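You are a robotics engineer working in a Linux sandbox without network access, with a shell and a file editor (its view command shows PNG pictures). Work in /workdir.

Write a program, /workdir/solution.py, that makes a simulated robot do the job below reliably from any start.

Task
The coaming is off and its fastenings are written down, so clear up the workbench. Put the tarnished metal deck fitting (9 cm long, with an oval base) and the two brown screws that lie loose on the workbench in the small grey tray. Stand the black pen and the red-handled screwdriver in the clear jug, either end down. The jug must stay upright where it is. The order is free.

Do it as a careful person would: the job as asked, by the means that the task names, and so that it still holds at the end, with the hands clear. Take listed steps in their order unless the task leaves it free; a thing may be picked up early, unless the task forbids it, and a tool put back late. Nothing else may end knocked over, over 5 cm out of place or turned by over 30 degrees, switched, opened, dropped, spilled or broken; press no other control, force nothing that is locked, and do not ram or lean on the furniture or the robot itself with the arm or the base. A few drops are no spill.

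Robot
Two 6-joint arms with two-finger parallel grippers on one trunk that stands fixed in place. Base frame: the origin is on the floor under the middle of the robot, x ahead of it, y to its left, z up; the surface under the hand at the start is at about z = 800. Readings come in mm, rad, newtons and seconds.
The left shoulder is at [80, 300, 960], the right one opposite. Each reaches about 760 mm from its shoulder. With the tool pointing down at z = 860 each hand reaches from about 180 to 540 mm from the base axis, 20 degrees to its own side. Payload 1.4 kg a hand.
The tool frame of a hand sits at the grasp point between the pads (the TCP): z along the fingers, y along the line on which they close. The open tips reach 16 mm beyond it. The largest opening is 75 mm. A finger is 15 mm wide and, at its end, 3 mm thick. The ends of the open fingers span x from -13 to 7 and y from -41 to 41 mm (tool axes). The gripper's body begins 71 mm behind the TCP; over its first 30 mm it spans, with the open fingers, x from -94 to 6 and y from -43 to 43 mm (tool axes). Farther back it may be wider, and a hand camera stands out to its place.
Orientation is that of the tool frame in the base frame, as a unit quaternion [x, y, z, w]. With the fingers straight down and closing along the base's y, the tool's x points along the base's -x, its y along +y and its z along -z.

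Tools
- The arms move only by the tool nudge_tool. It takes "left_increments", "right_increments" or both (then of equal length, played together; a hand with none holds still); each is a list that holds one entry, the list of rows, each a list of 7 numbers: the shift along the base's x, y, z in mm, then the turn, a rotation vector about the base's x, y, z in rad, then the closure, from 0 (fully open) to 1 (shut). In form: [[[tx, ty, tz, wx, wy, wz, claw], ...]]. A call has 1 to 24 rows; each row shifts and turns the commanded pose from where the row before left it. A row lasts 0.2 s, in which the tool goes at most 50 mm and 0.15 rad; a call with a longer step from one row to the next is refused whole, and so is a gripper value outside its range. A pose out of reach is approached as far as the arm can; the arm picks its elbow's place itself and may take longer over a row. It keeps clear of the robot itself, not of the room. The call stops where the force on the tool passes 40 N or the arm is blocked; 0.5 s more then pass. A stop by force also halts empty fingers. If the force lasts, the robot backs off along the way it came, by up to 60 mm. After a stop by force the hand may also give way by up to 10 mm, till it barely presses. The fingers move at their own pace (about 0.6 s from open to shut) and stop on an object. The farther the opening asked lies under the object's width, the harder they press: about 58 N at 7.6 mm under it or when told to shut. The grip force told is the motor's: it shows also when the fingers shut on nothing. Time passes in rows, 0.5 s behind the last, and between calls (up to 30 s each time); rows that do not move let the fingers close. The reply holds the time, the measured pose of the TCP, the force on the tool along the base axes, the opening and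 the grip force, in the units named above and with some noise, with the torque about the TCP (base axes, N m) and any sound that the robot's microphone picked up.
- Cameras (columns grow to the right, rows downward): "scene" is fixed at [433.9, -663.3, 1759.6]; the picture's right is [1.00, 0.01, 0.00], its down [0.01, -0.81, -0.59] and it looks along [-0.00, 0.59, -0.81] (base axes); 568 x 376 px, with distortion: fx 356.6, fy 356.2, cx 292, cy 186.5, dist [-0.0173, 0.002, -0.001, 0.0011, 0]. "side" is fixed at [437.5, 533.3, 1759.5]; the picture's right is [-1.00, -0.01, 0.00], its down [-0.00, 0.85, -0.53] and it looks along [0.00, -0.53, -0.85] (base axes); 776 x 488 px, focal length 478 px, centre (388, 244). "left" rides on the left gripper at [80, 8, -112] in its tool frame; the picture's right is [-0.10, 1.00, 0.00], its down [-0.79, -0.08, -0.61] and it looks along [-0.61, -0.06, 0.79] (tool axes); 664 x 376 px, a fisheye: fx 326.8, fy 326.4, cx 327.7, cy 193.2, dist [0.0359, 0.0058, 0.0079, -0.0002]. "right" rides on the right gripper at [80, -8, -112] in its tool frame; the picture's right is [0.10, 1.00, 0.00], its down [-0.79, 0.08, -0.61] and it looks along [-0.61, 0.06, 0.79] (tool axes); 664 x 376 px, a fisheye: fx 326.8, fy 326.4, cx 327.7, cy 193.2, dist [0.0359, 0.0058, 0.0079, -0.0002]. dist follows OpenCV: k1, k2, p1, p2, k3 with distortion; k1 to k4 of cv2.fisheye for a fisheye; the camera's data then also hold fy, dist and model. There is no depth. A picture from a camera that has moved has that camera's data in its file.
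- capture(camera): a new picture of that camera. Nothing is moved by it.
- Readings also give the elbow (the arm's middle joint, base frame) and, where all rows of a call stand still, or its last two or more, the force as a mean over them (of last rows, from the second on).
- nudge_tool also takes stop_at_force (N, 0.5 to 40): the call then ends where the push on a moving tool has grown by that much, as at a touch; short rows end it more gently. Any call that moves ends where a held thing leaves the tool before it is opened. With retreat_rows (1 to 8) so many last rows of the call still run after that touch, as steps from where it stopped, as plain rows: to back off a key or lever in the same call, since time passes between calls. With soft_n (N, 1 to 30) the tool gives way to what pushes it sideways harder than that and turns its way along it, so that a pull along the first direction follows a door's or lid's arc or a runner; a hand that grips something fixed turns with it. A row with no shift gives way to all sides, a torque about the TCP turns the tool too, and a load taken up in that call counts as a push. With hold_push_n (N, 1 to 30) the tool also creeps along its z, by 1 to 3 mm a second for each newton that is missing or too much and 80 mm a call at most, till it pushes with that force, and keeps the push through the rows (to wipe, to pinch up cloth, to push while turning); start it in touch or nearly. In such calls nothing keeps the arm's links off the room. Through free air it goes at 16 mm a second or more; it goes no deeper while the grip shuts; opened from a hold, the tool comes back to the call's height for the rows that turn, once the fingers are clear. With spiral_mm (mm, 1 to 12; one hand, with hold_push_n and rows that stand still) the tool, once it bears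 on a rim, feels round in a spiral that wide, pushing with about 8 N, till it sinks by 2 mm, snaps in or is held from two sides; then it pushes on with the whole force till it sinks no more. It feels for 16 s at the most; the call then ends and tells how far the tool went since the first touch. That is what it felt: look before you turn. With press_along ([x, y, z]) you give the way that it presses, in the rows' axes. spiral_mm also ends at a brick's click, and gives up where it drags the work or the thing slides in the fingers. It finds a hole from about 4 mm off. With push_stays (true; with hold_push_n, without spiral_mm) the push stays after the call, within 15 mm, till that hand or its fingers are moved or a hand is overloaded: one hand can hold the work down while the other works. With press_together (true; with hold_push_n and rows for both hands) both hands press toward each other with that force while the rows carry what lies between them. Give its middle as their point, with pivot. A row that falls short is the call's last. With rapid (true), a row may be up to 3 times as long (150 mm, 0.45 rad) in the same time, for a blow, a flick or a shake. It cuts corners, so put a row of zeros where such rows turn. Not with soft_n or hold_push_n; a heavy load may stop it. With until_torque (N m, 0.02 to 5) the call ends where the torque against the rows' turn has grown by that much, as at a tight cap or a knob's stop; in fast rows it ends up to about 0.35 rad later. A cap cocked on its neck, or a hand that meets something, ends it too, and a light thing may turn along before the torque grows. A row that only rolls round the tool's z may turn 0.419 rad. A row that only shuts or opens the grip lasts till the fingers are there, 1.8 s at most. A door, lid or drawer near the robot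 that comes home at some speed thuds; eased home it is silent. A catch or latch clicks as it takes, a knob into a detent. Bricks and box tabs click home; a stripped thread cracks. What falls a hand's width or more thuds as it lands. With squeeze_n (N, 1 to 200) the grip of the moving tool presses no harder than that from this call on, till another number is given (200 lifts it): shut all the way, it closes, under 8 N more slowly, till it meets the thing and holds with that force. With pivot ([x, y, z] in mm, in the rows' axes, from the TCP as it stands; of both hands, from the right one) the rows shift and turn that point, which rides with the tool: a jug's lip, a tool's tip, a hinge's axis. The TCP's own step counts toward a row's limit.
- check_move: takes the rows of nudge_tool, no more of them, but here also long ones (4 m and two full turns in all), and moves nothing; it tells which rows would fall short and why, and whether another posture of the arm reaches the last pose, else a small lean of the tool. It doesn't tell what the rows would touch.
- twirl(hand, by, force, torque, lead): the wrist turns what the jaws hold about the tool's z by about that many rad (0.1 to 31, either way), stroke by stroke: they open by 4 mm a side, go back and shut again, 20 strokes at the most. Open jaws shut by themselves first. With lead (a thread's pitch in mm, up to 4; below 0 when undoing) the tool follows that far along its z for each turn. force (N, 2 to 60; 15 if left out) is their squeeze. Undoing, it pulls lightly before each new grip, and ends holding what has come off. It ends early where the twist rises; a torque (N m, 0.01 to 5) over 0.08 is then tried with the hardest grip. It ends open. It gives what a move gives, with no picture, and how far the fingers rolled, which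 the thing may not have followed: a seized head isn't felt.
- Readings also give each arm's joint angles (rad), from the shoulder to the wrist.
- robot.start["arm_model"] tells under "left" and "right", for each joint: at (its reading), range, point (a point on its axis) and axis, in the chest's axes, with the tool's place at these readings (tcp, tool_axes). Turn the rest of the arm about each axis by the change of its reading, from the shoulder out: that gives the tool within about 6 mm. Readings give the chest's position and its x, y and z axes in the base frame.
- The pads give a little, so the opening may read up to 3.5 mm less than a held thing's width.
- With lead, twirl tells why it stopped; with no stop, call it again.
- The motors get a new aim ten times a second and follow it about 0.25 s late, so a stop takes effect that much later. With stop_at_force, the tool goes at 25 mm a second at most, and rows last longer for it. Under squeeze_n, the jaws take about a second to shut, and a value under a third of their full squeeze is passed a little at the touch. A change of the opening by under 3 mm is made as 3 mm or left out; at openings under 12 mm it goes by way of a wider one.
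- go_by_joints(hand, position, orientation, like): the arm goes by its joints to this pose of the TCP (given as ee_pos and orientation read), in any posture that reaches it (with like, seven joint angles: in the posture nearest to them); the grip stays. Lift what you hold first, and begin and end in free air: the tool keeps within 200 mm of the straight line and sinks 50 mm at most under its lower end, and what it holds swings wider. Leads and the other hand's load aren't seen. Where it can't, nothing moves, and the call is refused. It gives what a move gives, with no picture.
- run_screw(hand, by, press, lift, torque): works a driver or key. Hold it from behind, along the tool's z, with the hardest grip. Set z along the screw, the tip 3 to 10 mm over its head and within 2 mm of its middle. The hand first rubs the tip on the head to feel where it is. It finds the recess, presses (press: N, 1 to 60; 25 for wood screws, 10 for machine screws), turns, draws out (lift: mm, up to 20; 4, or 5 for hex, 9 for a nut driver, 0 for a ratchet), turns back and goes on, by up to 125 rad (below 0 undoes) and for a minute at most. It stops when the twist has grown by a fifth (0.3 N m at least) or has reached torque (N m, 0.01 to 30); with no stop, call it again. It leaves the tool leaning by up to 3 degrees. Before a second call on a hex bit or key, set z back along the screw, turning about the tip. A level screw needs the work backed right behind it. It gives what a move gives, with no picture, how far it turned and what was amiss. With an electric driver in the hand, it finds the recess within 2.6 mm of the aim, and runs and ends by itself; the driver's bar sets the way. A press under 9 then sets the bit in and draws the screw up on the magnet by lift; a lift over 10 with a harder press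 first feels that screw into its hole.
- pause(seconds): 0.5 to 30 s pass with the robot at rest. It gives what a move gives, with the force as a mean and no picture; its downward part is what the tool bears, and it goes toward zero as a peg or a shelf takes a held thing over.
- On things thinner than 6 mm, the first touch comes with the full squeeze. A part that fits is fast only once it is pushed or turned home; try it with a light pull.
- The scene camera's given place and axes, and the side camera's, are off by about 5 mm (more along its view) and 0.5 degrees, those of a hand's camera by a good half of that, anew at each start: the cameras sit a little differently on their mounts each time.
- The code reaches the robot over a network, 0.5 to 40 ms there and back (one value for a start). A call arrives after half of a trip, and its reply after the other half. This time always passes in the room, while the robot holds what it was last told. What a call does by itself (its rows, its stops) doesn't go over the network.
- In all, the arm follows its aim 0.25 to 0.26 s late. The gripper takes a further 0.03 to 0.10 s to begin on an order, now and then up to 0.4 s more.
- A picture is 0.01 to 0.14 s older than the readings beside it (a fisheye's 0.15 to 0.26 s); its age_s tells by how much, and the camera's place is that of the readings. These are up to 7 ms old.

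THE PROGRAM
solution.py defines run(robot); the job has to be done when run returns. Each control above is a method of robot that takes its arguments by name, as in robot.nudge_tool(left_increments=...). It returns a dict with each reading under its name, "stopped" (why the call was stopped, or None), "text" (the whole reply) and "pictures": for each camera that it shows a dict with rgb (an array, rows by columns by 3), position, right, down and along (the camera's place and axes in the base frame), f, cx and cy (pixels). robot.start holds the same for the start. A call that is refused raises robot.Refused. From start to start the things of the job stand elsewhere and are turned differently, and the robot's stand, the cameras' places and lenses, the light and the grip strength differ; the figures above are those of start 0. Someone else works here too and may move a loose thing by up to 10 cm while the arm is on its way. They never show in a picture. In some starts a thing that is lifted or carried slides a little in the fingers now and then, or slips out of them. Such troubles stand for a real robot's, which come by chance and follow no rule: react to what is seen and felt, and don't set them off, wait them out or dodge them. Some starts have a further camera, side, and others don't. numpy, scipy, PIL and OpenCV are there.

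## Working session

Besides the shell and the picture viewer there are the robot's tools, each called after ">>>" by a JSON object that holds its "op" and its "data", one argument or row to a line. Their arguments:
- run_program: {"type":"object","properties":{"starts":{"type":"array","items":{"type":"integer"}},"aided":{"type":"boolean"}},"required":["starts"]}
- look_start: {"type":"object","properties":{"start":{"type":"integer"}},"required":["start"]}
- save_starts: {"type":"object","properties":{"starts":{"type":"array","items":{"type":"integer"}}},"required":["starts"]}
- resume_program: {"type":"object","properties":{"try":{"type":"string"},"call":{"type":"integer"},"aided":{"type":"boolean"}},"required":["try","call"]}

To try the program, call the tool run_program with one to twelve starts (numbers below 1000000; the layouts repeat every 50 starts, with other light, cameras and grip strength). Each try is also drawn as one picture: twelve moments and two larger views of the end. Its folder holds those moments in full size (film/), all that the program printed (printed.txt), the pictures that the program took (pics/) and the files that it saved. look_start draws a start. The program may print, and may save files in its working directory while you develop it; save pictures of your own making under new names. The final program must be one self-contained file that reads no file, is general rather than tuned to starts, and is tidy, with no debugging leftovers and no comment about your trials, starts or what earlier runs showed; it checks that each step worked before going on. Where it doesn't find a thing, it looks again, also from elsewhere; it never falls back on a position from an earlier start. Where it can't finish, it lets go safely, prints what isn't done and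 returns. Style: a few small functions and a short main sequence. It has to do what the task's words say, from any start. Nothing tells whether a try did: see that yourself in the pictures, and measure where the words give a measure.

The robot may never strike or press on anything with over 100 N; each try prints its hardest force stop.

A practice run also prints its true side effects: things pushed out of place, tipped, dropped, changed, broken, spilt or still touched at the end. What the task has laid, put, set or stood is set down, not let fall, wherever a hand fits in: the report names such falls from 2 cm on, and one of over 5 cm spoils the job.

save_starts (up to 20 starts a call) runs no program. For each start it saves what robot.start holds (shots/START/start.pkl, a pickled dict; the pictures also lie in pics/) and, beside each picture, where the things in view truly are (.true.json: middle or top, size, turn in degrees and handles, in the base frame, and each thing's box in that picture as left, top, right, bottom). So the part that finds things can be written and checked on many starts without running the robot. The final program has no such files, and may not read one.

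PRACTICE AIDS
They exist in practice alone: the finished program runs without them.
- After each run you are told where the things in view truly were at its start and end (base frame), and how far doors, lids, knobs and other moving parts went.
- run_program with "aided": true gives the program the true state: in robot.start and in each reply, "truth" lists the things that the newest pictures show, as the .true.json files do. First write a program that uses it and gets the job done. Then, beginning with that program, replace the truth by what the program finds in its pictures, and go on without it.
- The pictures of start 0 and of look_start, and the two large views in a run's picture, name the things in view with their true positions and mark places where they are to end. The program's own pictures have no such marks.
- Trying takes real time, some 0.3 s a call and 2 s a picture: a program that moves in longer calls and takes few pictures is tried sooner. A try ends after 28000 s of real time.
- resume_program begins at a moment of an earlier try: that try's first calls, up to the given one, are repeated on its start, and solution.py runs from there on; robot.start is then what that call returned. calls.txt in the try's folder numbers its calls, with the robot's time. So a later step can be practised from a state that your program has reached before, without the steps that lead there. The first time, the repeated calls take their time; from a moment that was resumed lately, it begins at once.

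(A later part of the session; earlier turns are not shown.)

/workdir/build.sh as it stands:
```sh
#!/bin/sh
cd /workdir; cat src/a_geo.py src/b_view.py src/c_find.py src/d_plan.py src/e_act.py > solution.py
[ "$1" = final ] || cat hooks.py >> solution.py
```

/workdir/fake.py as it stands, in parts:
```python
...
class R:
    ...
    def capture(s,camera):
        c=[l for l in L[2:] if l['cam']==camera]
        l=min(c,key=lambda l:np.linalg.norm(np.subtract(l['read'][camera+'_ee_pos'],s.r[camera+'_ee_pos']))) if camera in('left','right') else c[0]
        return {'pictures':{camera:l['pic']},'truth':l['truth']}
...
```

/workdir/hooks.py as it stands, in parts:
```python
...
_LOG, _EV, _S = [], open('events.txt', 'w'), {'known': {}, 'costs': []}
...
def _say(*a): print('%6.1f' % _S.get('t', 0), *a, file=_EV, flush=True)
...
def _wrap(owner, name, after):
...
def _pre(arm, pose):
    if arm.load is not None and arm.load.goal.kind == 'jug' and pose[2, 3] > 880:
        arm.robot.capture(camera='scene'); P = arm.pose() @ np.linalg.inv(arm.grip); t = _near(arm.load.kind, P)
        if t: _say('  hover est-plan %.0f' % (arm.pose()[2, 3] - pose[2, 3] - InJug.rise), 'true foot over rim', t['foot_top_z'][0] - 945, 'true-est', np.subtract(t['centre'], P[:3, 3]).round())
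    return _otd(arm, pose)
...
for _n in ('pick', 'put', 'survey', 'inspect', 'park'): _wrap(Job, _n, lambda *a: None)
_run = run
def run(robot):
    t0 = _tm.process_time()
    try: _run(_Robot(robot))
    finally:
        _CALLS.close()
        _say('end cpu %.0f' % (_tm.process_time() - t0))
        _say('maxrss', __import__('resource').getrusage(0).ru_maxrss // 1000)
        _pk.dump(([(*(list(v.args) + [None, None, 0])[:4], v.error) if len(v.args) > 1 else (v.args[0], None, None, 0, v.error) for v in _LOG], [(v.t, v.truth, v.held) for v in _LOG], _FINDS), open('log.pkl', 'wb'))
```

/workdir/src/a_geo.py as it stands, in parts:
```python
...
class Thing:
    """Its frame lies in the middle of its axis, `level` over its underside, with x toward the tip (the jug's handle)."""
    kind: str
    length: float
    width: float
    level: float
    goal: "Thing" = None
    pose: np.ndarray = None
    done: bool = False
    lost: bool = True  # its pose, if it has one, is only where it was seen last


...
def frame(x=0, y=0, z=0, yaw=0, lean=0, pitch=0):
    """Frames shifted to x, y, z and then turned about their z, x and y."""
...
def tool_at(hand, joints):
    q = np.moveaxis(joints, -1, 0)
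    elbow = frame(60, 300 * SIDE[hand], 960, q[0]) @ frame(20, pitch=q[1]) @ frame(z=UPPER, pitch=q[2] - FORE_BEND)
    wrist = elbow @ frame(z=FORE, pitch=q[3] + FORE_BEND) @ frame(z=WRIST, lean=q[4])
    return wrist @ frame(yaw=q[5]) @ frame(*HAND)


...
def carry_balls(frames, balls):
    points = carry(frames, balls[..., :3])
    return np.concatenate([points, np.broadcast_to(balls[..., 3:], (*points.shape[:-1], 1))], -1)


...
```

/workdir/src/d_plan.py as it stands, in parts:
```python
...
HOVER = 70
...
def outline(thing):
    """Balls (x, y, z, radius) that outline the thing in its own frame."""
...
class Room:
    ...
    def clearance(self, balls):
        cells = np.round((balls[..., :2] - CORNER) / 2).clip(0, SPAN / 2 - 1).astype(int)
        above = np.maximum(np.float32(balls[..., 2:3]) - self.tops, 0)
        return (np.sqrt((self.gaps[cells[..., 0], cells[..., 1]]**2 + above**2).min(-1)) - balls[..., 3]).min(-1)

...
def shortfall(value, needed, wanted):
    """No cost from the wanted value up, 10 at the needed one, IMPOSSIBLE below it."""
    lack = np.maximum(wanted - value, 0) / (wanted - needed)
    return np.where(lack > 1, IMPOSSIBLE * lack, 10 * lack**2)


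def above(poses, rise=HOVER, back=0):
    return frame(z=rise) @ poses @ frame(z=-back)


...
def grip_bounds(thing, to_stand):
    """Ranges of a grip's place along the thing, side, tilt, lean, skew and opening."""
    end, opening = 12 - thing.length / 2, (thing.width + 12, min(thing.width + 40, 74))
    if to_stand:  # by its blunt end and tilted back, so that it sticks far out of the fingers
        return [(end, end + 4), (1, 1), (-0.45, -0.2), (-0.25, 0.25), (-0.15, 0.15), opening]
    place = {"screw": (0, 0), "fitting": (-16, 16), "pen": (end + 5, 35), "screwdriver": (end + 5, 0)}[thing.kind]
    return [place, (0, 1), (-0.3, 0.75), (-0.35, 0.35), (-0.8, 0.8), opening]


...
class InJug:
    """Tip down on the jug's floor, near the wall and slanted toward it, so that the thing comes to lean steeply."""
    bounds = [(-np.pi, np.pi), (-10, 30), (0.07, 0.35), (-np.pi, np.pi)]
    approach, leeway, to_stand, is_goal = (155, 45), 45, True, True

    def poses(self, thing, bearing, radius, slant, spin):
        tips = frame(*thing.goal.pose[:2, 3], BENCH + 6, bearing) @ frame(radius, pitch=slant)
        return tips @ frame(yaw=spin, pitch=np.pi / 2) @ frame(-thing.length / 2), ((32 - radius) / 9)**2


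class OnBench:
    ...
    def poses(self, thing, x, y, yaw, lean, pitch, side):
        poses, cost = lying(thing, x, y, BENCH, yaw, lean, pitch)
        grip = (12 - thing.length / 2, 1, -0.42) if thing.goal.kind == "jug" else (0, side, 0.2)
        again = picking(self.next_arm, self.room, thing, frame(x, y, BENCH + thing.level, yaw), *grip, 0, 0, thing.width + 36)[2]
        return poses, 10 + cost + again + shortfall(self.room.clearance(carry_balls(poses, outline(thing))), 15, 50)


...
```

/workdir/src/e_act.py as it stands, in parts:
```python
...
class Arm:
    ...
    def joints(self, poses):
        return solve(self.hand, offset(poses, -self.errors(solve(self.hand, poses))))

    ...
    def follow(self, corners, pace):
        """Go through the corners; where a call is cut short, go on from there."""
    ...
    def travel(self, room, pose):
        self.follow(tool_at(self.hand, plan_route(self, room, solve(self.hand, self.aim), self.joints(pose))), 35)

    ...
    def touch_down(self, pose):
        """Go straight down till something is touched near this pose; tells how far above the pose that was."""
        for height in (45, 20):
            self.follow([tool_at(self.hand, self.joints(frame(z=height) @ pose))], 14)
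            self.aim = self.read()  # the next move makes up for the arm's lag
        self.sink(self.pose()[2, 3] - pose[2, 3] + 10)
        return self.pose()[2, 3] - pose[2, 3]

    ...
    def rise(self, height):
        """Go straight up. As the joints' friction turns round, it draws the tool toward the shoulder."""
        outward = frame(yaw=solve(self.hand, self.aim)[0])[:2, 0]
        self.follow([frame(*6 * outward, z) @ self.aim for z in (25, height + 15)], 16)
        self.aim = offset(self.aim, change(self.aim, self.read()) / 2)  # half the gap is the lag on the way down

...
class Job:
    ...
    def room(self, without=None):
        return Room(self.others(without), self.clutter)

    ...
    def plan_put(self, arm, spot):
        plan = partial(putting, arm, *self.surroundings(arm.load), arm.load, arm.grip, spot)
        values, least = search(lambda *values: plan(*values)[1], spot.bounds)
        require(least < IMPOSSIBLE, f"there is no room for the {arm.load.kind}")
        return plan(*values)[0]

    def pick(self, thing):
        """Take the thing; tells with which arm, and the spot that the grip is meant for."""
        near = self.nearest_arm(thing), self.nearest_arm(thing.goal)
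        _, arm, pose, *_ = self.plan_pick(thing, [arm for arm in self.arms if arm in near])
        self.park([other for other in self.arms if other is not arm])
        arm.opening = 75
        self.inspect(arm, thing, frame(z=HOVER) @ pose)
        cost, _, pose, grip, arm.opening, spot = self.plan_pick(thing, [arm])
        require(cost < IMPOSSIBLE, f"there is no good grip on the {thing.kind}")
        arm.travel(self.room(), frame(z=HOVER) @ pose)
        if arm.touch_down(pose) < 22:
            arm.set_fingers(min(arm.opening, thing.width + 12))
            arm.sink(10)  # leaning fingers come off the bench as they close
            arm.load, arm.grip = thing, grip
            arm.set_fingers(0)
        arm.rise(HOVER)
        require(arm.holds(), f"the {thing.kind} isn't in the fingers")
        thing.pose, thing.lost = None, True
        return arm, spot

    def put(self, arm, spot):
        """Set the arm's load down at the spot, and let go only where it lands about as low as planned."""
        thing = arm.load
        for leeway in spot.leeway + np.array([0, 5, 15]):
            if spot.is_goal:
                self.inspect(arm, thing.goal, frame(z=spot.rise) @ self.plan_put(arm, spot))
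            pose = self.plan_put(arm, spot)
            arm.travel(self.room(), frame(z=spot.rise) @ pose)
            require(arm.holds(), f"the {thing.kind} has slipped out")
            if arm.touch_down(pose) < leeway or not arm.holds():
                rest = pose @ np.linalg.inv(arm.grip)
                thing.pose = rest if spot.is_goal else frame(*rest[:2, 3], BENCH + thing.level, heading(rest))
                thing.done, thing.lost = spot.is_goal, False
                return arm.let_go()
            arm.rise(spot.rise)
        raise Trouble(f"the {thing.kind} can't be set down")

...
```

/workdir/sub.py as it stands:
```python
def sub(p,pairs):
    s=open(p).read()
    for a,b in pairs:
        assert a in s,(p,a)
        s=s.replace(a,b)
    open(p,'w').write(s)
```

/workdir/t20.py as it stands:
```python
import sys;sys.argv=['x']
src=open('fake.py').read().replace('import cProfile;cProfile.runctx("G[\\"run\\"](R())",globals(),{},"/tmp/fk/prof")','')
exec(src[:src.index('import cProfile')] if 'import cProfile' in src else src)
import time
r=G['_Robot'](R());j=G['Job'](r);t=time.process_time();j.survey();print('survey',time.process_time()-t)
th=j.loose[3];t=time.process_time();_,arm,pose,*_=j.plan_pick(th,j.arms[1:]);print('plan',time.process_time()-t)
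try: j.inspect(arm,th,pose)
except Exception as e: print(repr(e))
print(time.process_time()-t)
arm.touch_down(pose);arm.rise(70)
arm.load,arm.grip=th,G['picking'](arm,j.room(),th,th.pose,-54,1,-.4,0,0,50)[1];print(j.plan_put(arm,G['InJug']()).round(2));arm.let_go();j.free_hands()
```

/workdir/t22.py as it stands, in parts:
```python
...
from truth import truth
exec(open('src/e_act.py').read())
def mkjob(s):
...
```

```bash
cd /workdir && export OMP_NUM_THREADS=1 OPENBLAS_NUM_THREADS=1
python3 - <<'E'
from sub import sub
sub('src/d_plan.py',[("(-10, 30), (0.07, 0.35), (-np.pi, np.pi)]","(-10, 30), (0.1, 0.3), (2, 4.3)]"),
('"fitting": (-16, 16)','"fitting": (-10, 10)'),
("        return poses, 10 + cost + again + shortfall(self.room.clearance(carry_balls(poses, outline(thing))), 15, 50)",
"""        crowded = shortfall(self.room.clearance(carry_balls(poses, outline(thing))), 15, 50)
        return poses, 12 * (1 + thing.moves) + cost + again + crowded""")])
sub('src/a_geo.py',[("    done: bool = False\n","    moves: int = 0  # how often it has been set down\n    done: bool = False\n")])
sub('src/e_act.py',[("frame(z=spot.rise) @ self.plan_put(arm, spot))","above(self.plan_put(arm, spot), *spot.approach))"),
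("frame(z=spot.rise) @ pose)","above(pose, *spot.approach))"),
("thing.done, thing.lost = spot.is_goal, False","thing.done, thing.lost, thing.moves = spot.is_goal, False, thing.moves + 1"),
("            arm.rise(spot.rise)\n","            arm.follow([tool_at(arm.hand, arm.joints(above(pose, *spot.approach)))], 16)\n"),
("frame(z=HOVER) @ pose)\n        cost","above(pose))\n        cost"),
("arm.travel(self.room(), frame(z=HOVER) @ pose)","arm.travel(self.room(), above(pose))"),
("self.joints(frame(z=height) @ pose)","self.joints(above(pose, height))"),
])
sub('hooks.py',[("- InJug.rise)","- 176)")])
E
./build.sh; python3 t22.py fitting,pen,screwdriver > o1.txt; awk '{print}' o1.txt | cut -c1-150
```

```text
0 fitting [644. 199.] -139 l (631,190,817|h32 t37 l-2) InTray sl 0.49 0.26 cl 16 [8, 15]
0 pen [ 584. -155.] -15 r (571,-152,817|h-13 t22 l1) OnBench sl 0.57 0.34 cl 19 [1791, 15]
0 screwdriver [ 463. -376.] -88 r (461,-316,817|h90 t-22 l-1) InJug sl 0.67 0.44 cl 16 [8, 14]
1 fitting [529.  -3.] 176 l (513,2,820|h-17 t29 l-9) InTray sl 0.85 0.70 cl 6 [16, 29, 23, 22]
1 pen [ 487. -263.] 78 r (485,-271,816|h81 t4 l0) OnBench sl 0.61 0.37 cl 17 [16, 14]
1 screwdriver [ 337. -255.] -131 r (338,-254,817|h51 t3 l1) OnBench sl 0.87 0.60 cl 19 [1946, 14]
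2 fitting [617.  30.] 94 l (612,48,819|h-69 t40 l8) InTray sl 0.48 0.27 cl 12 [13, 20]
2 pen [ 382. -294.] 21 r (382,-294,816|h21 t1 l0) OnBench sl 0.77 0.52 cl 19 [1835, 14]
2 screwdriver [ 363. -170.] 112 r (386,-224,818|h-63 t-21 l-5) InJug sl 0.52 0.29 cl 17 [8, 14]
3 fitting [654. 137.] 153 l (639,143,817|h-12 t35 l-1) InTray sl 0.48 0.26 cl 14 [8, 15]
3 pen [ 628. -356.] 20 r (632,-352,818|h19 t26 l-11) OnBench sl 0.49 0.26 cl 14 [3413, 18]
3 screwdriver [ 387. -297.] 95 r (391,-356,818|h-87 t-24 l3) InJug sl 0.65 0.42 cl 18 [8, 14]
4 fitting [704. 210.] -131 l (690,199,821|h46 t42 l-19) InTray sl 0.41 0.19 cl 12 [30, 31]
4 pen [ 704. -274.] -126 r (680,-295,818|h24 t34 l-19) OnBench sl 0.48 0.28 cl 10 [8679, 27]
4 screwdriver [ 433. -294.] -149 r (436,-292,816|h32 t1 l-1) OnBench sl 0.68 0.44 cl 19 [19, 14]
5 fitting [663. 121.] 37 l (651,118,819|h20 t39 l-10) InTray sl 0.47 0.26 cl 11 [15, 21]
5 pen [ 645. -109.] -27 r (644,-114,818|h-21 t33 l20) OnBench sl 0.60 0.43 cl 14 [5356, 2616, 1881, 21]
5 screwdriver [ 503. -213.] -91 r (503,-209,817|h91 t5 l-0) OnBench sl 0.54 0.30 cl 20 [1956, 1967, 21, 14]
6 fitting [712. 164.] 43 l (695,157,820|h18 t43 l-15) InTray sl 0.39 0.18 cl 9 [29, 33]
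6 pen [ 487. -167.] -72 r (468,-112,818|h111 t-24 l-4) InJug sl 0.52 0.30 cl 20 [4, 15]
6 screwdriver [ 376. -241.] 127 r (411,-290,818|h-60 t-23 l5) InJug sl 0.51 0.29 cl 20 [8, 15]
7 fitting [518. 143.] 95 l (516,154,818|h-84 t9 l4) InTray sl 0.61 0.37 cl 18 [4, 12]
7 pen [ 542. -266.] 131 r (539,-263,817|h-49 t10 l1) OnBench sl 0.55 0.30 cl 18 [3342, 14]
7 screwdriver [ 418. -237.] -71 r (418,-237,816|h-71 t1 l0) OnBench sl 0.75 0.51 cl 19 [19, 14]
8 fitting [672. 146.] -78 l (663,162,819|h-52 t41 l8) InTray sl 0.47 0.27 cl 13 [15, 22]
8 pen [ 602. -178.] 23 r (593,-182,817|h18 t23 l1) OnBench sl 0.54 0.31 cl 17 [3420, 15]
8 screwdriver [ 438. -203.] -84 r (428,-145,820|h105 t-21 l-14) InJug sl 0.88 0.64 cl 16 [10, 14]
9 fitting [660. 189.] -137 l (645,178,818|h35 t39 l-7) InTray sl 0.49 0.28 cl 15 [10, 16]
9 pen [ 604. -174.] 0 r (574,-176,818|h-2 t22 l7) OnBench sl 0.70 0.52 cl 18 [2932, 3708, 2481, 28]
9 screwdriver [ 496. -219.] -85 r (495,-221,818|h88 t18 l-2) OnBench sl 0.70 0.47 cl 16 [1689, 18, 20, 17]
10 fitting [666. 235.] -72 l (656,250,818|h-41 t37 l4) InTray sl 0.46 0.23 cl 10 [15, 21]
10 pen [ 478. -331.] 68 r (456,-385,817|h-110 t-24 l1) InJug sl 0.63 0.51 cl 20 [4, 15]
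10 screwdriver [ 388. -166.] 125 r (421,-215,818|h-52 t-22 l5) InJug sl 0.51 0.29 cl 17 [8, 14]
11 fitting [660. 211.] -55 l (648,224,817|h-44 t38 l3) InTray sl 0.52 0.32 cl 16 [8, 15]
11 pen [ 499. -229.] -86 r (492,-172,818|h103 t-19 l-9) InJug sl 0.70 0.48 cl 18 [1647, 6, 23, 15]
11 screwdriver [ 399. -242.] 159 r (404,-244,817|h-24 t4 l2) OnBench sl 0.82 0.58 cl 18 [8638, 24, 46, 14]
12 fitting [578. 128.] -100 l (575,126,820|h-95 t23 l9) InTray sl 0.50 0.24 cl 15 [9, 15]
12 pen [ 576. -273.] 135 r (566,-263,817|h-43 t14 l2) OnBench sl 0.54 0.30 cl 18 [3585, 15]
12 screwdriver [ 374. -186.] 165 r (429,-205,820|h-23 t-17 l14) InJug sl 0.43 0.21 cl 17 [13, 14]
13 fitting [541. 111.] -123 l (544,119,819|h-124 t6 l7) InTray sl 0.30 0.26 cl 16 [6, 14]
13 pen [ 568. -203.] -78 r (566,-200,817|h109 t1 l-7) OnBench sl 0.43 0.29 cl 15 [3872, 15]
13 screwdriver [ 311. -286.] -124 r (345,-239,819|h47 t-16 l8) InJug sl 0.45 0.21 cl 16 [12, 14]
14 fitting [477.  51.] -117 l (476,50,818|h61 t7 l-3) InTray sl 0.50 0.26 cl 17 [4, 13]
14 pen [ 501. -288.] -34 r (495,-283,817|h-33 t10 l-1) OnBench sl 0.69 0.46 cl 17 [1251, 14]
14 screwdriver [ 410. -143.] -111 r (410,-140,819|h83 t16 l-10) OnBench sl 1.07 0.83 cl 14 [18, 17]
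15 fitting [601. 167.] 100 l (598,166,820|h91 t-2 l-12) InTray sl 0.30 0.28 cl 14 [13, 16]
15 pen [ 569. -308.] -89 r (566,-252,818|h98 t-12 l-6) InJug sl 0.52 0.28 cl 18 [10, 15]
15 screwdriver [ 403. -255.] 10 r (402,-255,816|h9 t1 l0) OnBench sl 0.72 0.48 cl 20 [3606, 14]
16 fitting [556. 150.] -73 l (553,154,818|h-68 t18 l3) InTray sl 0.60 0.37 cl 17 [5, 13]
16 pen [ 621. -257.] 43 r (610,-266,817|h38 t27 l-0) OnBench sl 0.52 0.29 cl 18 [1276, 15]
16 screwdriver [ 372. -141.] 160 r (425,-165,820|h-29 t-19 l14) InJug sl 0.49 0.27 cl 17 [10, 14]
17 fitting [651. 104.] 43 l (635,95,819|h25 t38 l-10) InTray sl 0.45 0.22 cl 12 [15, 20]
17 pen [ 518. -257.] 47 r (478,-302,817|h-124 t-24 l-3) InJug sl 0.11 0.11 cl 18 [9, 14]
17 screwdriver [ 365. -174.] 164 r (420,-193,819|h-25 t-17 l10) InJug sl 0.45 0.23 cl 15 [12, 14]
18 fitting [587. 220.] -159 l (583,219,817|h17 t19 l-1) InTray sl 0.51 0.25 cl 17 [5, 13]
18 pen [ 474. -162.] -171 r (454,-166,818|h-2 t11 l5) OnBench sl 0.87 0.63 cl 16 [3367, 15]
18 screwdriver [ 572. -290.] -23 r (556,-283,817|h-23 t15 l-2) OnBench sl 0.61 0.37 cl 17 [2222, 15]
19 fitting [581.  57.] 80 l (580,71,818|h-83 t37 l5) InTray sl 0.51 0.29 cl 12 [11, 18]
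19 pen [ 557. -253.] -75 r (556,-253,817|h104 t-3 l-4) OnBench sl 0.44 0.31 cl 17 [2524, 14]
19 screwdriver [ 433. -309.] -129 r (434,-308,816|h51 t-1 l1) OnBench sl 0.64 0.40 cl 19 [20, 14]
20 fitting [628. 180.] -59 l (618,195,818|h-62 t34 l5) InTray sl 0.54 0.32 cl 17 [8, 14]
20 pen [ 531. -237.] 172 r (524,-236,817|h-7 t12 l1) OnBench sl 0.72 0.48 cl 17 [4563, 14]
20 screwdriver [ 528. -172.] 167 r (529,-172,817|h-14 t12 l-1) OnBench sl 0.58 0.33 cl 18 [3974, 14]
21 fitting [503.  75.] 2 l (503,75,818|h1 t19 l2) InTray sl 0.75 0.52 cl 16 [5, 12]
21 pen [ 384. -166.] -25 r (376,-162,816|h-25 t3 l-1) OnBench sl 0.76 0.51 cl 18 [1204, 14]
21 screwdriver [ 382. -302.] -118 r (408,-250,818|h70 t-20 l-2) InJug sl 0.51 0.28 cl 18 [9, 14]
22 fitting [577. 112.] 118 l (571,121,819|h-62 t22 l6) InTray sl 0.55 0.31 cl 17 [5, 13]
22 pen [ 393. -381.] 27 r (345,-410,818|h-144 t-11 l-14) InJug sl 0.18 0.18 cl 13 [14, 14]
22 screwdriver [ 284. -157.] 162 r (340,-177,818|h-23 t-23 l5) InJug sl 0.49 0.26 cl 17 [8, 14]
23 fitting [611.  18.] -32 l (596,27,818|h-27 t37 l-4) InTray sl 0.54 0.35 cl 13 [9, 16]
23 pen [ 635. -308.] -162 r (607,-317,817|h15 t24 l1) OnBench sl 0.52 0.28 cl 18 [8717, 15]
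23 screwdriver [ 357. -254.] 108 r (375,-311,818|h-69 t-24 l2) InJug sl 0.58 0.35 cl 19 [8, 14]
24 fitting [671. 120.] -63 l (659,134,816|h-33 t40 l1) InTray sl 0.44 0.22 cl 12 [17, 21]
24 pen [ 611. -208.] 138 r (621,-220,818|h-38 t30 l7) OnBench sl 0.56 0.35 cl 18 [4868, 16]
24 screwdriver [ 402. -326.] -100 r (412,-269,818|h83 t-20 l2) InJug sl 0.56 0.33 cl 17 [9, 14]
25 fitting [523. 187.] -67 l (522,187,817|h-68 t5 l3) InTray sl 0.52 0.27 cl 18 [4, 12]
25 pen [ 354. -293.] 75 r (339,-350,817|h-106 t-24 l-1) InJug sl 0.78 0.57 cl 18 [9070, 4, 20, 15]
25 screwdriver [ 431. -181.] -74 r (432,-183,817|h110 t9 l0) OnBench sl 0.50 0.44 cl 20 [3518, 1915, 16, 14]
26 fitting [550.  85.] 117 l (547,91,817|h-61 t24 l-1) InTray sl 0.56 0.33 cl 17 [5, 13]
26 pen [ 542. -244.] 28 r (535,-248,817|h23 t10 l1) OnBench sl 0.56 0.31 cl 18 [2791, 14]
26 screwdriver [389. -45.] 111 r (407,-100,819|h-76 t-22 l10) InJug sl 0.46 0.46 cl 15 [9, 14]
27 fitting [464. 131.] 127 l (456,140,818|h-51 t18 l1) InTray sl 0.98 0.74 cl 18 [4, 13]
27 pen [565. -97.] 171 r (592,-104,818|h-8 t24 l12) OnBench sl 0.54 0.32 cl 14 [11001, 6856, 36, 18]
27 screwdriver [ 437. -143.] -89 r (436,-146,817|h85 t19 l-0) OnBench sl 0.85 0.61 cl 18 [2129, 16, 17, 15]
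28 fitting [652. 210.] 150 l (638,218,817|h-30 t33 l1) InTray sl 0.52 0.31 cl 18 [7, 14]
28 pen [ 635. -136.] -101 r (631,-138,818|h73 t30 l-15) OnBench sl 0.48 0.25 cl 17 [4876, 19]
28 screwdriver [ 402. -368.] -134 r (442,-324,819|h54 t-22 l-7) InJug sl 0.43 0.21 cl 17 [9, 14]
29 fitting [620.  66.] -124 l (606,55,820|h35 t38 l-12) InTray sl 0.47 0.25 cl 9 [19, 29]
29 pen [ 507. -388.] 91 r (505,-446,818|h-98 t-21 l8) InJug sl 0.49 0.27 cl 18 [5, 14]
29 screwdriver [496. -92.] 156 r (495,-92,817|h-25 t10 l2) OnBench sl 0.57 0.32 cl 18 [6145, 14]
30 fitting [564.  39.] -90 l (562,56,819|h-87 t31 l7) InTray sl 0.52 0.29 cl 16 [8, 16]
30 pen [ 611. -380.] -129 r (608,-379,817|h-115 t-1 l12) OnBench sl 0.27 0.27 cl 17 [3921, 16]
30 screwdriver [ 413. -343.] -148 r (425,-336,816|h31 t-0 l2) OnBench sl 0.64 0.41 cl 18 [22, 14]
31 fitting [588.  23.] 29 l (573,18,818|h17 t38 l-5) InTray sl 0.57 0.38 cl 14 [10, 16]
31 pen [ 534. -303.] -95 r (537,-244,818|h87 t-22 l-9) InJug sl 0.47 0.25 cl 16 [5, 15]
31 screwdriver [ 376. -401.] -48 r (375,-400,816|h-48 t2 l0) OnBench sl 0.79 0.54 cl 19 [1025, 14]
32 fitting [593. 112.] -51 l (588,117,818|h-49 t27 l3) InTray sl 0.51 0.27 cl 18 [6, 13]
32 pen [ 467. -115.] -78 r (452,-59,818|h109 t-21 l-9) InJug sl 0.51 0.29 cl 19 [5, 14]
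32 screwdriver [ 337. -195.] -146 r (384,-161,819|h43 t-14 l-7) InJug sl 0.40 0.18 cl 17 [14, 14]
33 fitting [594. 276.] 132 l (587,283,817|h-40 t20 l1) InTray sl 0.53 0.28 cl 16 [4, 13]
33 pen [ 566. -220.] -155 r (554,-225,817|h28 t14 l-1) OnBench sl 0.59 0.36 cl 19 [6674, 15]
33 screwdriver [ 378. -311.] -106 r (392,-253,819|h83 t-23 l-6) InJug sl 0.70 0.46 cl 16 [8, 14]
34 fitting [652. 148.] 36 l (637,141,818|h23 t39 l-5) InTray sl 0.53 0.33 cl 16 [9, 15]
34 pen [ 625. -315.] 37 r (613,-323,817|h31 t27 l-2) OnBench sl 0.57 0.35 cl 18 [2398, 15]
34 screwdriver [ 362. -103.] 129 r (399,-149,818|h-55 t-23 l2) InJug sl 0.59 0.37 cl 20 [8, 14]
35 fitting [624. 247.] 136 l (616,252,819|h-38 t28 l5) InTray sl 0.61 0.41 cl 17 [6, 14]
35 pen [ 631. -215.] 28 r (608,-227,817|h30 t26 l-2) OnBench sl 0.55 0.32 cl 17 [2775, 15]
35 screwdriver [ 362. -340.] -172 r (365,-340,816|h7 t3 l0) OnBench sl 0.84 0.58 cl 20 [15, 14]
36 fitting [622. 164.] 61 l (610,152,818|h29 t33 l-4) InTray sl 0.55 0.34 cl 9 [15, 21]
36 pen [ 571. -194.] -48 r (573,-198,817|h119 t-0 l-6) OnBench sl 0.25 0.24 cl 15 [4574, 21, 32, 16]
36 screwdriver [ 414. -189.] -116 r (414,-190,817|h63 t6 l2) OnBench sl 0.74 0.50 cl 19 [1548, 3538, 18, 14]
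37 fitting [522. 152.] 112 l (519,159,817|h-67 t11 l-1) InTray sl 0.53 0.28 cl 17 [4, 12]
37 pen [ 543. -244.] 136 r (536,-238,817|h-44 t10 l1) OnBench sl 0.55 0.30 cl 18 [3722, 14]
37 screwdriver [ 423. -231.] -71 r (421,-226,816|h109 t3 l0) OnBench sl 0.45 0.45 cl 19 [2336, 14]
38 fitting [616.  81.] 141 l (602,91,818|h-29 t31 l-2) InTray sl 0.50 0.28 cl 14 [7, 14]
38 pen [ 543. -203.] 30 r (537,-206,817|h28 t10 l-1) OnBench sl 0.57 0.31 cl 19 [2620, 14]
38 screwdriver [ 396. -193.] 115 r (420,-247,818|h-67 t-18 l4) InJug sl 0.67 0.44 cl 13 [10, 14]
39 fitting [644. 204.] 174 l (629,205,817|h1 t31 l0) InTray sl 0.54 0.32 cl 16 [6, 13]
39 pen [ 549. -196.] 100 r (551,-213,817|h-83 t5 l5) OnBench sl 0.49 0.28 cl 17 [12269, 1205, 2436, 15]
39 screwdriver [ 384. -315.] -157 r (383,-315,817|h19 t6 l-1) OnBench sl 0.89 0.63 cl 20 [6159, 15, 2841, 14]
```

```bash
cd /workdir && export OMP_NUM_THREADS=1 OPENBLAS_NUM_THREADS=1
python3 - <<'E'
from sub import sub
sub('src/d_plan.py',[("12 * (1 + thing.moves)","14 * (1 + thing.moves)")])
sub('hooks.py',[("    t0 = _tm.process_time()\n","    t0 = _tm.process_time()\n"),
("_run = run\n","_wrap(globals(), 'finger_shift', lambda r, *a: _say('mount', r.round(1)))\ndef _lg(r, arm):\n    arm.robot.capture(camera='scene'); _say('  after', [(t['name'][-6:], t.get('tilt'), t['centre'][2]) for t in _S.get('truth') or [] if t['name'] in ('black pen', 'red screwdriver') and t['centre'][2] > 830])\n_wrap(Arm, 'let_go', _lg)\n_run = run\n")])
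E
./build.sh; python3 t20.py; rm -f events.txt moves.txt log.pkl
```

```text
survey 28.034610082
plan 2.124465869999998
3.961334021999999
[[-4.4000e-01 -4.0000e-01  8.1000e-01  6.3097e+02]
 [-1.9000e-01  9.2000e-01  3.5000e-01 -6.6900e+00]
 [-8.8000e-01 -0.0000e+00 -4.8000e-01  9.3198e+02]
 [ 0.0000e+00  0.0000e+00  0.0000e+00  1.0000e+00]]
```

>>> {"op": "run_program", "data": {
  "starts": [11,20,15,16,17,21],
  "aided": true
}}

```text
start 11: the program ran to its end; ended at 420 s after 249 calls; force stops 0; side effects: none; picture: runs/015_start11/film.png
truly, at the start (base frame, mm): red screwdriver middle [399.0, -242.0, 813.0], turned 159.0 degrees; measuring jug middle [613.0, 40.0, 872.0], turned 80.0 degrees; black pen middle [499.0, -229.0, 806.0], turned 94.0 degrees; old bronze screw middle [419.0, 39.0, 805.0], turned -9.0 degrees; screw tray middle [457.0, 275.0, 816.0], turned -79.0 degrees; old bronze screw middle [397.0, 132.0, 805.0], turned -169.0 degrees; fairlead middle [660.0, 211.0, 820.0], turned -55.0 degrees; spare pack release button middle [523.0, -340.0, 825.0], slid to -0.0 (shut 0.0, open 4.0); battery pack middle [580.0, -340.0, 822.0], turned 180.0 degrees; wooden wedge middle [620.0, 390.0, 809.0], turned -180.0 degrees; wooden wedge middle [620.0, 436.0, 809.0], turned -180.0 degrees; battery charger middle [610.0, -485.0, 824.0], turned 90.0 degrees; wooden wedge middle [620.0, 482.0, 809.0], turned -180.0 degrees; forward toe rail middle [738.0, -302.0, 819.0], turned 90.0 degrees; aft toe rail middle [738.0, 343.0, 819.0], turned 90.0 degrees; battery charger cord middle [608.0, -607.0, 811.0]
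truly, at the end (base frame, mm): red screwdriver middle [626.0, 27.0, 856.0], turned 100.0 degrees; measuring jug middle [615.0, 37.0, 872.0], turned 79.0 degrees; black pen middle [622.0, 6.0, 853.0], turned -145.0 degrees; old bronze screw middle [440.0, 313.0, 809.0], turned -80.0 degrees; screw tray middle [453.0, 275.0, 816.0], turned -79.0 degrees; fairlead middle [459.0, 284.0, 829.0], turned -83.0 degrees; spare pack release button middle [523.0, -340.0, 825.0], slid to -0.0 (shut 0.0, open 4.0); battery pack middle [580.0, -340.0, 822.0], turned 180.0 degrees; battery charger middle [610.0, -485.0, 824.0], turned 90.0 degrees; wooden wedge middle [620.0, 436.0, 809.0], turned -180.0 degrees; wooden wedge middle [620.0, 482.0, 809.0], turned -180.0 degrees; wooden wedge middle [620.0, 390.0, 809.0], turned -180.0 degrees; battery charger plug middle [595.0, -648.0, 875.0], turned -180.0 degrees; battery charger cord middle [608.0, -607.0, 811.0]
truly, parts that move: spare pack release button slides from 0 (shut) to 4 (open) mm: -0 at the start, -0 to -0 on the way, -0 at the end

start 20: the program ran to its end; ended at 451 s after 267 calls; force stops 0; side effects: none; picture: runs/015_start20/film.png
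truly, at the start (base frame, mm): red screwdriver middle [528.0, -172.0, 813.0], turned 167.0 degrees; measuring jug middle [623.0, 19.0, 872.0], turned 106.0 degrees; black pen middle [531.0, -237.0, 806.0], turned -8.0 degrees; old bronze screw middle [433.0, 195.0, 805.0], turned 122.0 degrees; screw tray middle [475.0, 361.0, 816.0], turned -87.0 degrees; old bronze screw middle [523.0, 164.0, 805.0], turned -128.0 degrees; fairlead middle [628.0, 180.0, 820.0], turned -59.0 degrees; spare pack release button middle [523.0, -340.0, 825.0], slid to -0.0 (shut 0.0, open 4.0); battery pack middle [580.0, -340.0, 822.0], turned 180.0 degrees; wooden wedge middle [620.0, 390.0, 809.0], turned -180.0 degrees; wooden wedge middle [620.0, 436.0, 809.0], turned -180.0 degrees; wooden wedge middle [620.0, 482.0, 809.0], turned -180.0 degrees; battery charger middle [610.0, -485.0, 824.0], turned 90.0 degrees; aft toe rail middle [738.0, 343.0, 819.0], turned 90.0 degrees; forward toe rail middle [738.0, -302.0, 819.0], turned 90.0 degrees; battery charger cord middle [608.0, -607.0, 811.0]
truly, at the end (base frame, mm): red screwdriver middle [662.0, -4.0, 870.0], turned -177.0 degrees; measuring jug middle [624.0, 14.0, 872.0], turned 110.0 degrees; black pen middle [668.0, -23.0, 870.0], turned -51.0 degrees; old bronze screw middle [467.0, 391.0, 808.0], turned 93.0 degrees; screw tray middle [475.0, 362.0, 816.0], turned -87.0 degrees; old bronze screw middle [482.0, 398.0, 807.0], turned 92.0 degrees; fairlead middle [491.0, 366.0, 826.0], turned 75.0 degrees; spare pack release button middle [523.0, -340.0, 825.0], slid to -0.0 (shut 0.0, open 4.0); battery pack middle [580.0, -340.0, 822.0], turned 180.0 degrees; wooden wedge middle [620.0, 436.0, 809.0], turned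 -180.0 degrees; wooden wedge middle [620.0, 482.0, 809.0], turned -180.0 degrees; wooden wedge middle [620.0, 390.0, 809.0], turned -180.0 degrees; battery charger middle [610.0, -485.0, 824.0], turned 90.0 degrees; battery charger plug middle [595.0, -648.0, 875.0], turned -180.0 degrees; battery charger cord middle [608.0, -607.0, 811.0]
truly, parts that move: spare pack release button slides from 0 (shut) to 4 (open) mm: -0 at the start, -0 to -0 on the way, -0 at the end
the screw isn't in the fingers

start 15: the program ran to its end; ended at 397 s after 230 calls; force stops 0; side effects: none; picture: runs/015_start15/film.png
truly, at the start (base frame, mm): red screwdriver middle [403.0, -255.0, 813.0], turned 10.0 degrees; measuring jug middle [549.0, -64.0, 872.0], turned -5.0 degrees; black pen middle [569.0, -308.0, 806.0], turned 91.0 degrees; old bronze screw middle [366.0, -8.0, 805.0], turned -114.0 degrees; screw tray middle [462.0, 162.0, 816.0], turned 132.0 degrees; old bronze screw middle [277.0, 151.0, 805.0], turned -104.0 degrees; fairlead middle [601.0, 167.0, 820.0], turned 100.0 degrees; spare pack release button middle [473.0, -440.0, 825.0], slid to -0.0 (shut 0.0, open 4.0); wooden wedge middle [570.0, 290.0, 809.0], turned -180.0 degrees; wooden wedge middle [570.0, 336.0, 809.0], turned -180.0 degrees; wooden wedge middle [570.0, 382.0, 809.0], turned -180.0 degrees; battery pack middle [530.0, -440.0, 822.0], turned 180.0 degrees; aft toe rail middle [688.0, 243.0, 819.0], turned 90.0 degrees; forward toe rail middle [688.0, -402.0, 819.0], turned 90.0 degrees; battery charger middle [560.0, -585.0, 824.0], turned 90.0 degrees; sanding block middle [755.0, 260.0, 815.0], turned 92.0 degrees
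truly, at the end (base frame, mm): red screwdriver middle [565.0, -75.0, 870.0], turned 125.0 degrees; measuring jug middle [549.0, -64.0, 872.0], turned -5.0 degrees; black pen middle [563.0, -41.0, 869.0], turned 59.0 degrees; old bronze screw middle [438.0, 191.0, 808.0], turned -45.0 degrees; screw tray middle [461.0, 160.0, 816.0], turned 132.0 degrees; old bronze screw middle [426.0, 172.0, 808.0], turned -55.0 degrees; fairlead middle [474.0, 151.0, 824.0], turned 93.0 degrees; spare pack release button middle [473.0, -440.0, 825.0], slid to -0.0 (shut 0.0, open 4.0); battery pack middle [530.0, -440.0, 822.0], turned 180.0 degrees; wooden wedge middle [570.0, 382.0, 809.0], turned -180.0 degrees; wooden wedge middle [570.0, 336.0, 809.0], turned -180.0 degrees; battery charger middle [560.0, -585.0, 824.0], turned 90.0 degrees; wooden wedge middle [570.0, 290.0, 809.0], turned -180.0 degrees; battery charger plug middle [545.0, -748.0, 875.0], turned -180.0 degrees; battery charger cord middle [558.0, -707.0, 811.0]; forward toe rail middle [688.0, -402.0, 819.0], turned 90.0 degrees
truly, parts that move: spare pack release button slides from 0 (shut) to 4 (open) mm: -0 at the start, -0 to -0 on the way, -0 at the end

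start 16: the program ran to its end; ended at 420 s after 243 calls; force stops 0; side effects: none; picture: runs/015_start16/film.png
truly, at the start (base frame, mm): red screwdriver middle [372.0, -141.0, 813.0], turned 160.0 degrees; measuring jug middle [595.0, -100.0, 872.0], turned 0.0 degrees; black pen middle [621.0, -257.0, 806.0], turned -137.0 degrees; old bronze screw middle [415.0, 7.0, 805.0], turned -67.0 degrees; screw tray middle [445.0, 238.0, 816.0], turned -95.0 degrees; old bronze screw middle [300.0, 162.0, 805.0], turned -42.0 degrees; fairlead middle [556.0, 150.0, 820.0], turned -73.0 degrees; spare pack release button middle [523.0, -440.0, 825.0], slid to -0.0 (shut 0.0, open 4.0); wooden wedge middle [620.0, 290.0, 809.0], turned -180.0 degrees; wooden wedge middle [620.0, 336.0, 809.0], turned -180.0 degrees; wooden wedge middle [620.0, 382.0, 809.0], turned -180.0 degrees; battery pack middle [580.0, -440.0, 822.0], turned 180.0 degrees; aft toe rail middle [738.0, 243.0, 819.0], turned 90.0 degrees; forward toe rail middle [738.0, -402.0, 819.0], turned 90.0 degrees; battery charger middle [610.0, -585.0, 824.0], turned 90.0 degrees; sanding block middle [805.0, 260.0, 815.0], turned 92.0 degrees
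truly, at the end (base frame, mm): red screwdriver middle [610.0, -114.0, 870.0], turned 159.0 degrees; measuring jug middle [595.0, -100.0, 872.0], turned 0.0 degrees; black pen middle [575.0, -94.0, 848.0], turned -174.0 degrees; screw tray middle [447.0, 239.0, 816.0], turned -95.0 degrees; old bronze screw middle [432.0, 282.0, 807.0], turned -126.0 degrees; fairlead middle [439.0, 248.0, 826.0], turned -94.0 degrees; spare pack release button middle [523.0, -440.0, 825.0], slid to -0.0 (shut 0.0, open 4.0); battery pack middle [580.0, -440.0, 822.0], turned 180.0 degrees; wooden wedge middle [620.0, 382.0, 809.0], turned -180.0 degrees; wooden wedge middle [620.0, 336.0, 809.0], turned -180.0 degrees; battery charger middle [610.0, -585.0, 824.0], turned 90.0 degrees; wooden wedge middle [620.0, 290.0, 809.0], turned -180.0 degrees; battery charger plug middle [595.0, -748.0, 875.0], turned -180.0 degrees
truly, parts that move: spare pack release button slides from 0 (shut) to 4 (open) mm: -0 at the start, -0 to -0 on the way, -0 at the end
the screw isn't in the fingers

start 17: the program ran to its end; ended at 358 s after 209 calls; force stops 0; side effects: none; picture: runs/015_start17/film.png
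truly, at the start (base frame, mm): red screwdriver middle [365.0, -174.0, 813.0], turned 164.0 degrees; measuring jug middle [595.0, -50.0, 872.0], turned 0.0 degrees; black pen middle [518.0, -257.0, 806.0], turned -133.0 degrees; old bronze screw middle [543.0, 111.0, 805.0], turned 119.0 degrees; screw tray middle [476.0, 279.0, 816.0], turned 0.0 degrees; old bronze screw middle [300.0, 116.0, 805.0], turned -30.0 degrees; fairlead middle [651.0, 104.0, 820.0], turned 43.0 degrees; spare pack release button middle [523.0, -390.0, 825.0], slid to -0.0 (shut 0.0, open 4.0); battery pack middle [580.0, -390.0, 822.0], turned 180.0 degrees; wooden wedge middle [620.0, 340.0, 809.0], turned -180.0 degrees; wooden wedge middle [620.0, 386.0, 809.0], turned -180.0 degrees; wooden wedge middle [620.0, 432.0, 809.0], turned -180.0 degrees; battery charger middle [610.0, -535.0, 824.0], turned 90.0 degrees; aft toe rail middle [738.0, 293.0, 819.0], turned 90.0 degrees; forward toe rail middle [738.0, -352.0, 819.0], turned 90.0 degrees; sanding block middle [805.0, 310.0, 815.0], turned 92.0 degrees
truly, at the end (base frame, mm): red screwdriver middle [616.0, -61.0, 870.0], turned 138.0 degrees; measuring jug middle [598.0, -48.0, 872.0], turned -4.0 degrees; black pen middle [579.0, -48.0, 846.0], turned 177.0 degrees; old bronze screw middle [523.0, 287.0, 808.0], turned -179.0 degrees; screw tray middle [480.0, 274.0, 816.0], turned -1.0 degrees; fairlead middle [497.0, 264.0, 828.0], turned -20.0 degrees; spare pack release button middle [523.0, -390.0, 825.0], slid to -0.0 (shut 0.0, open 4.0); battery pack middle [580.0, -390.0, 822.0], turned 180.0 degrees; battery charger middle [610.0, -535.0, 824.0], turned 90.0 degrees; wooden wedge middle [620.0, 432.0, 809.0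], turned -180.0 degrees; wooden wedge middle [620.0, 386.0, 809.0], turned -180.0 degrees; wooden wedge middle [620.0, 340.0, 809.0], turned -180.0 degrees; battery charger plug middle [595.0, -698.0, 875.0], turned -180.0 degrees; battery charger cord middle [608.0, -657.0, 811.0]
truly, parts that move: spare pack release button slides from 0 (shut) to 4 (open) mm: -0 at the start, -0 to -0 on the way, -0 at the end

start 21: the program ran to its end; ended at 367 s after 223 calls; force stops 0; side effects: none; picture: runs/015_start21/film.png
truly, at the start (base frame, mm): red screwdriver middle [382.0, -302.0, 813.0], turned -118.0 degrees; measuring jug middle [633.0, -54.0, 872.0], turned 81.0 degrees; black pen middle [384.0, -166.0, 806.0], turned 155.0 degrees; old bronze screw middle [466.0, 212.0, 805.0], turned 30.0 degrees; screw tray middle [591.0, 280.0, 816.0], turned -19.0 degrees; old bronze screw middle [399.0, 116.0, 805.0], turned 168.0 degrees; fairlead middle [503.0, 75.0, 820.0], turned 2.0 degrees; spare pack release button middle [523.0, -340.0, 825.0], slid to -0.0 (shut 0.0, open 4.0); battery pack middle [580.0, -340.0, 822.0], turned 180.0 degrees; wooden wedge middle [620.0, 390.0, 809.0], turned -180.0 degrees; wooden wedge middle [620.0, 436.0, 809.0], turned -180.0 degrees; wooden wedge middle [620.0, 482.0, 809.0], turned -180.0 degrees; battery charger middle [610.0, -485.0, 824.0], turned 90.0 degrees; forward toe rail middle [738.0, -302.0, 819.0], turned 90.0 degrees; aft toe rail middle [738.0, 343.0, 819.0], turned 90.0 degrees; battery charger cord middle [608.0, -607.0, 811.0]
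truly, at the end (base frame, mm): red screwdriver middle [657.0, -52.0, 869.0], turned -127.0 degrees; measuring jug middle [633.0, -54.0, 872.0], turned 82.0 degrees; black pen middle [629.0, -77.0, 850.0], turned -175.0 degrees; screw tray middle [592.0, 279.0, 816.0], turned -20.0 degrees; old bronze screw middle [558.0, 282.0, 808.0], turned 156.0 degrees; fairlead middle [590.0, 279.0, 829.0], turned -17.0 degrees; spare pack release button middle [523.0, -340.0, 825.0], slid to -0.0 (shut 0.0, open 4.0); battery pack middle [580.0, -340.0, 822.0], turned 180.0 degrees; battery charger middle [610.0, -485.0, 824.0], turned 90.0 degrees; wooden wedge middle [620.0, 436.0, 809.0], turned -180.0 degrees; wooden wedge middle [620.0, 482.0, 809.0], turned -180.0 degrees; wooden wedge middle [620.0, 390.0, 809.0], turned -180.0 degrees; battery charger plug middle [595.0, -648.0, 875.0], turned -180.0 degrees; battery charger cord middle [608.0, -607.0, 811.0]
truly, parts that move: spare pack release button slides from 0 (shut) to 4 (open) mm: -0 at the start, -0 to -0 on the way, -0 at the end
```

```bash
cd /workdir && for s in 11 20 15 16 17 21; do echo == $s; grep -E "mount|InJug|hover|landed (pen|screwd)|after \[\(|MOVED meas|held v[0-9]+ (pen|screwd)|TROUBLE" runs/015_start$s/events.txt | grep -v plan_pick | cut -c1-140; done
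```

```text
== 11
   0.0 mount [ 4.4  1.8 -4.8]
   0.0 mount [-4.3  1.1  4.2]
 267.6 plan_put InJug (632,41,930|h38 t64 l-0) 2.6 clear 11
 274.3   held v23 pen w 12.7 true centre in planned frame [4. 2. 0.]
 274.3 plan_put InJug (633,41,930|h37 t64 l0) 2.8 clear 11
 279.2   hover est-plan 5 true foot over rim 40.0 true-est [-4.  3. -1.]
 287.4   landed pen true-est [-3. -0. -1.] z 870.0 tilt 86
 290.5   after [('ck pen', 46, 852.0)]
 326.9   landed screwdriver true-est [-1. -4.  0.] z 817.0 tilt 4
 329.9   after [('ck pen', 46, 852.0)]
 356.3 plan_put InJug (632,6,931|h-42 t65 l0) 6.2 clear 8
 362.7   held v26 screwdriver w 25.3 true centre in planned frame [3. 5. 4.]
 362.7 plan_put InJug (628,8,931|h-45 t65 l0) 6.6 clear 8
 367.3   hover est-plan -2 true foot over rim 44.0 true-est [-13.   0.  11.]
 375.3   landed screwdriver true-est [-12.   6.  12.] z 888.0 tilt 86
 378.4   after [('driver', 76, 856.0), ('ck pen', 47, 853.0)]
== 20
   0.0 mount [ 0.6  4.5 -1.5]
   0.0 mount [ 1.5 -2.  -0.7]
 140.7 TROUBLE pick the screw isn't in the fingers
 271.2   landed pen true-est [-5.  7.  1.] z 806.0 tilt 2
 300.3 plan_put InJug (646,-4,932|h-21 t62 l0) 2.0 clear 13
 308.2   held v25 pen w 12.6 true centre in planned frame [ 4. -4. -1.]
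 308.2 plan_put InJug (645,-10,932|h-32 t62 l0) 2.1 clear 13
 312.6   hover est-plan 11 true foot over rim 37.0 true-est [  3.  -4. -11.]
 319.5   landed pen true-est [  5.  -2. -10.] z 870.0 tilt 86
 322.5   after [('ck pen', 84, 870.0)]
 361.8   landed screwdriver true-est [-4.  2. -1.] z 813.0 tilt 1
 364.9   after [('ck pen', 84, 870.0)]
 391.7 plan_put InJug (651,0,931|h-13 t64 l-0) 10.0 clear 8
 398.3   held v28 screwdriver w 25.2 true centre in planned frame [ 8. -5. -5.]
 398.3 plan_put InJug (651,1,931|h-15 t64 l0) 9.9 clear 9
 403.3   hover est-plan -5 true foot over rim 17.0 true-est [  1.  -5. -13.]
 409.8    MOVED measuring jug [624.  14. 873.] by 5
 409.8   landed screwdriver true-est [  1.  -4. -15.] z 870.0 tilt 86
 412.8   after [('driver', 82, 870.0), ('ck pen', 86, 870.0)]
== 15
   0.0 mount [ 2.  -2.6 -2.6]
   0.0 mount [ 0.4  1.  -0.8]
 248.3 plan_put InJug (547,-37,929|h65 t67 l-0) 7.0 clear 8
 254.5   held v21 pen w 12.7 true centre in planned frame [2. 1. 0.]
 254.5 plan_put InJug (559,-46,929|h36 t67 l-0) 6.9 clear 8
 259.1   hover est-plan -3 true foot over rim 35.0 true-est [-3.  0.  2.]
 267.1   landed pen true-est [-2. -4.  2.] z 869.0 tilt 82
 270.1   after [('ck pen', 78, 869.0)]
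 305.2   landed screwdriver true-est [-0.  1.  0.] z 813.0 tilt 0
 308.6   after [('ck pen', 78, 869.0)]
 335.9 plan_put InJug (557,-75,932|h-22 t62 l0) 7.6 clear 10
 342.2   held v24 screwdriver w 25.4 true centre in planned frame [ 6. -2. -0.]
 342.2 plan_put InJug (558,-75,932|h-22 t62 l0) 8.2 clear 8
 346.9   hover est-plan -1 true foot over rim 30.0 true-est [-1.  2. -4.]
 354.9   landed screwdriver true-est [-2. -0. -4.] z 870.0 tilt 86
 358.4   after [('driver', 83, 870.0), ('ck pen', 78, 869.0)]
== 16
   0.0 mount [ 1.7 -2.   0.5]
   0.0 mount [ 1.9 -0.9  1.4]
 139.9 TROUBLE pick the screw isn't in the fingers
 281.8   landed pen true-est [-1.  4.  2.] z 806.0 tilt 1
 313.1 plan_put InJug (602,-100,932|h0 t61 l0) 1.8 clear 14
 318.6   held v25 pen w 12.7 true centre in planned frame [0. 2. 0.]
 318.6 plan_put InJug (597,-83,932|h46 t61 l-0) 1.8 clear 14
 324.1   hover est-plan 3 true foot over rim 34.0 true-est [ 2.  2. -5.]
 330.9   landed pen true-est [ 3. -2. -5.] z 870.0 tilt 86
 334.1   after [('ck pen', 133, 848.0)]
 359.6 plan_put InJug (604,-112,932|h-26 t66 l-0) 6.2 clear 8
 364.8   held v27 screwdriver w 25.4 true centre in planned frame [ 4.  3. -1.]
 364.8 plan_put InJug (604,-113,932|h-24 t66 l0) 6.6 clear 8
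 369.9   hover est-plan -5 true foot over rim 23.0 true-est [ 0. -2. -7.]
 376.5   landed screwdriver true-est [-2. -2. -7.] z 870.0 tilt 84
 379.4   after [('driver', 82, 870.0), ('ck pen', 133, 848.0)]
== 17
   0.0 mount [0.1 0.7 2.9]
   0.0 mount [-1.9  1.1  0.3]
 246.8 plan_put InJug (595,-35,931|h46 t60 l0) 1.8 clear 14
 256.1   held v23 pen w 12.7 true centre in planned frame [ 2.  9. -2.]
 256.1 plan_put InJug (601,-32,931|h35 t60 l-0) 1.9 clear 14
 261.0   hover est-plan 3 true foot over rim 25.0 true-est [  9.  -1. -15.]
 267.8   landed pen true-est [ 10.  -4. -14.] z 870.0 tilt 87
 271.0   after [('ck pen', 63, 846.0)]
 296.2 plan_put InJug (607,-54,932|h-17 t65 l-0) 7.5 clear 9
 301.0   held v25 screwdriver w 25.8 true centre in planned frame [ 1.  5. -6.]
 301.0 plan_put InJug (603,-60,932|h-22 t65 l0) 6.5 clear 8
 306.1   hover est-plan -10 true foot over rim 14.0 true-est [  7.  -5. -12.]
 312.7   landed screwdriver true-est [  7.  -4. -12.] z 870.0 tilt 85
 315.9   after [('driver', 84, 870.0), ('ck pen', 62, 846.0)]
== 21
   0.0 mount [ 4.4  0.3 -1.8]
   0.0 mount [-2.3  0.4  1. ]
 232.5   landed pen true-est [ 1.  0. -2.] z 806.0 tilt 1
 261.5 plan_put InJug (653,-62,931|h12 t61 l0) 1.8 clear 14
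 269.1   held v22 pen w 12.8 true centre in planned frame [-1. 10. -3.]
 269.1 plan_put InJug (656,-57,931|h23 t61 l0) 1.7 clear 14
 273.7   hover est-plan 1 true foot over rim 29.0 true-est [ 3. -1. -9.]
 280.5   landed pen true-est [ 3. -7. -8.] z 870.0 tilt 87
 283.6   after [('ck pen', 72, 850.0)]
 306.7 plan_put InJug (658,-65,932|h4 t63 l0) 9.9 clear 10
 312.2   held v24 screwdriver w 25.7 true centre in planned frame [ 5.  1. -6.]
 312.2 plan_put InJug (647,-50,932|h34 t63 l0) 9.1 clear 10
 316.8   hover est-plan -1 true foot over rim 27.0 true-est [ 1. -2. -7.]
 323.4   landed screwdriver true-est [ 2. -9. -9.] z 870.0 tilt 84
 326.5   after [('driver', 79, 869.0), ('ck pen', 73, 850.0)]
```

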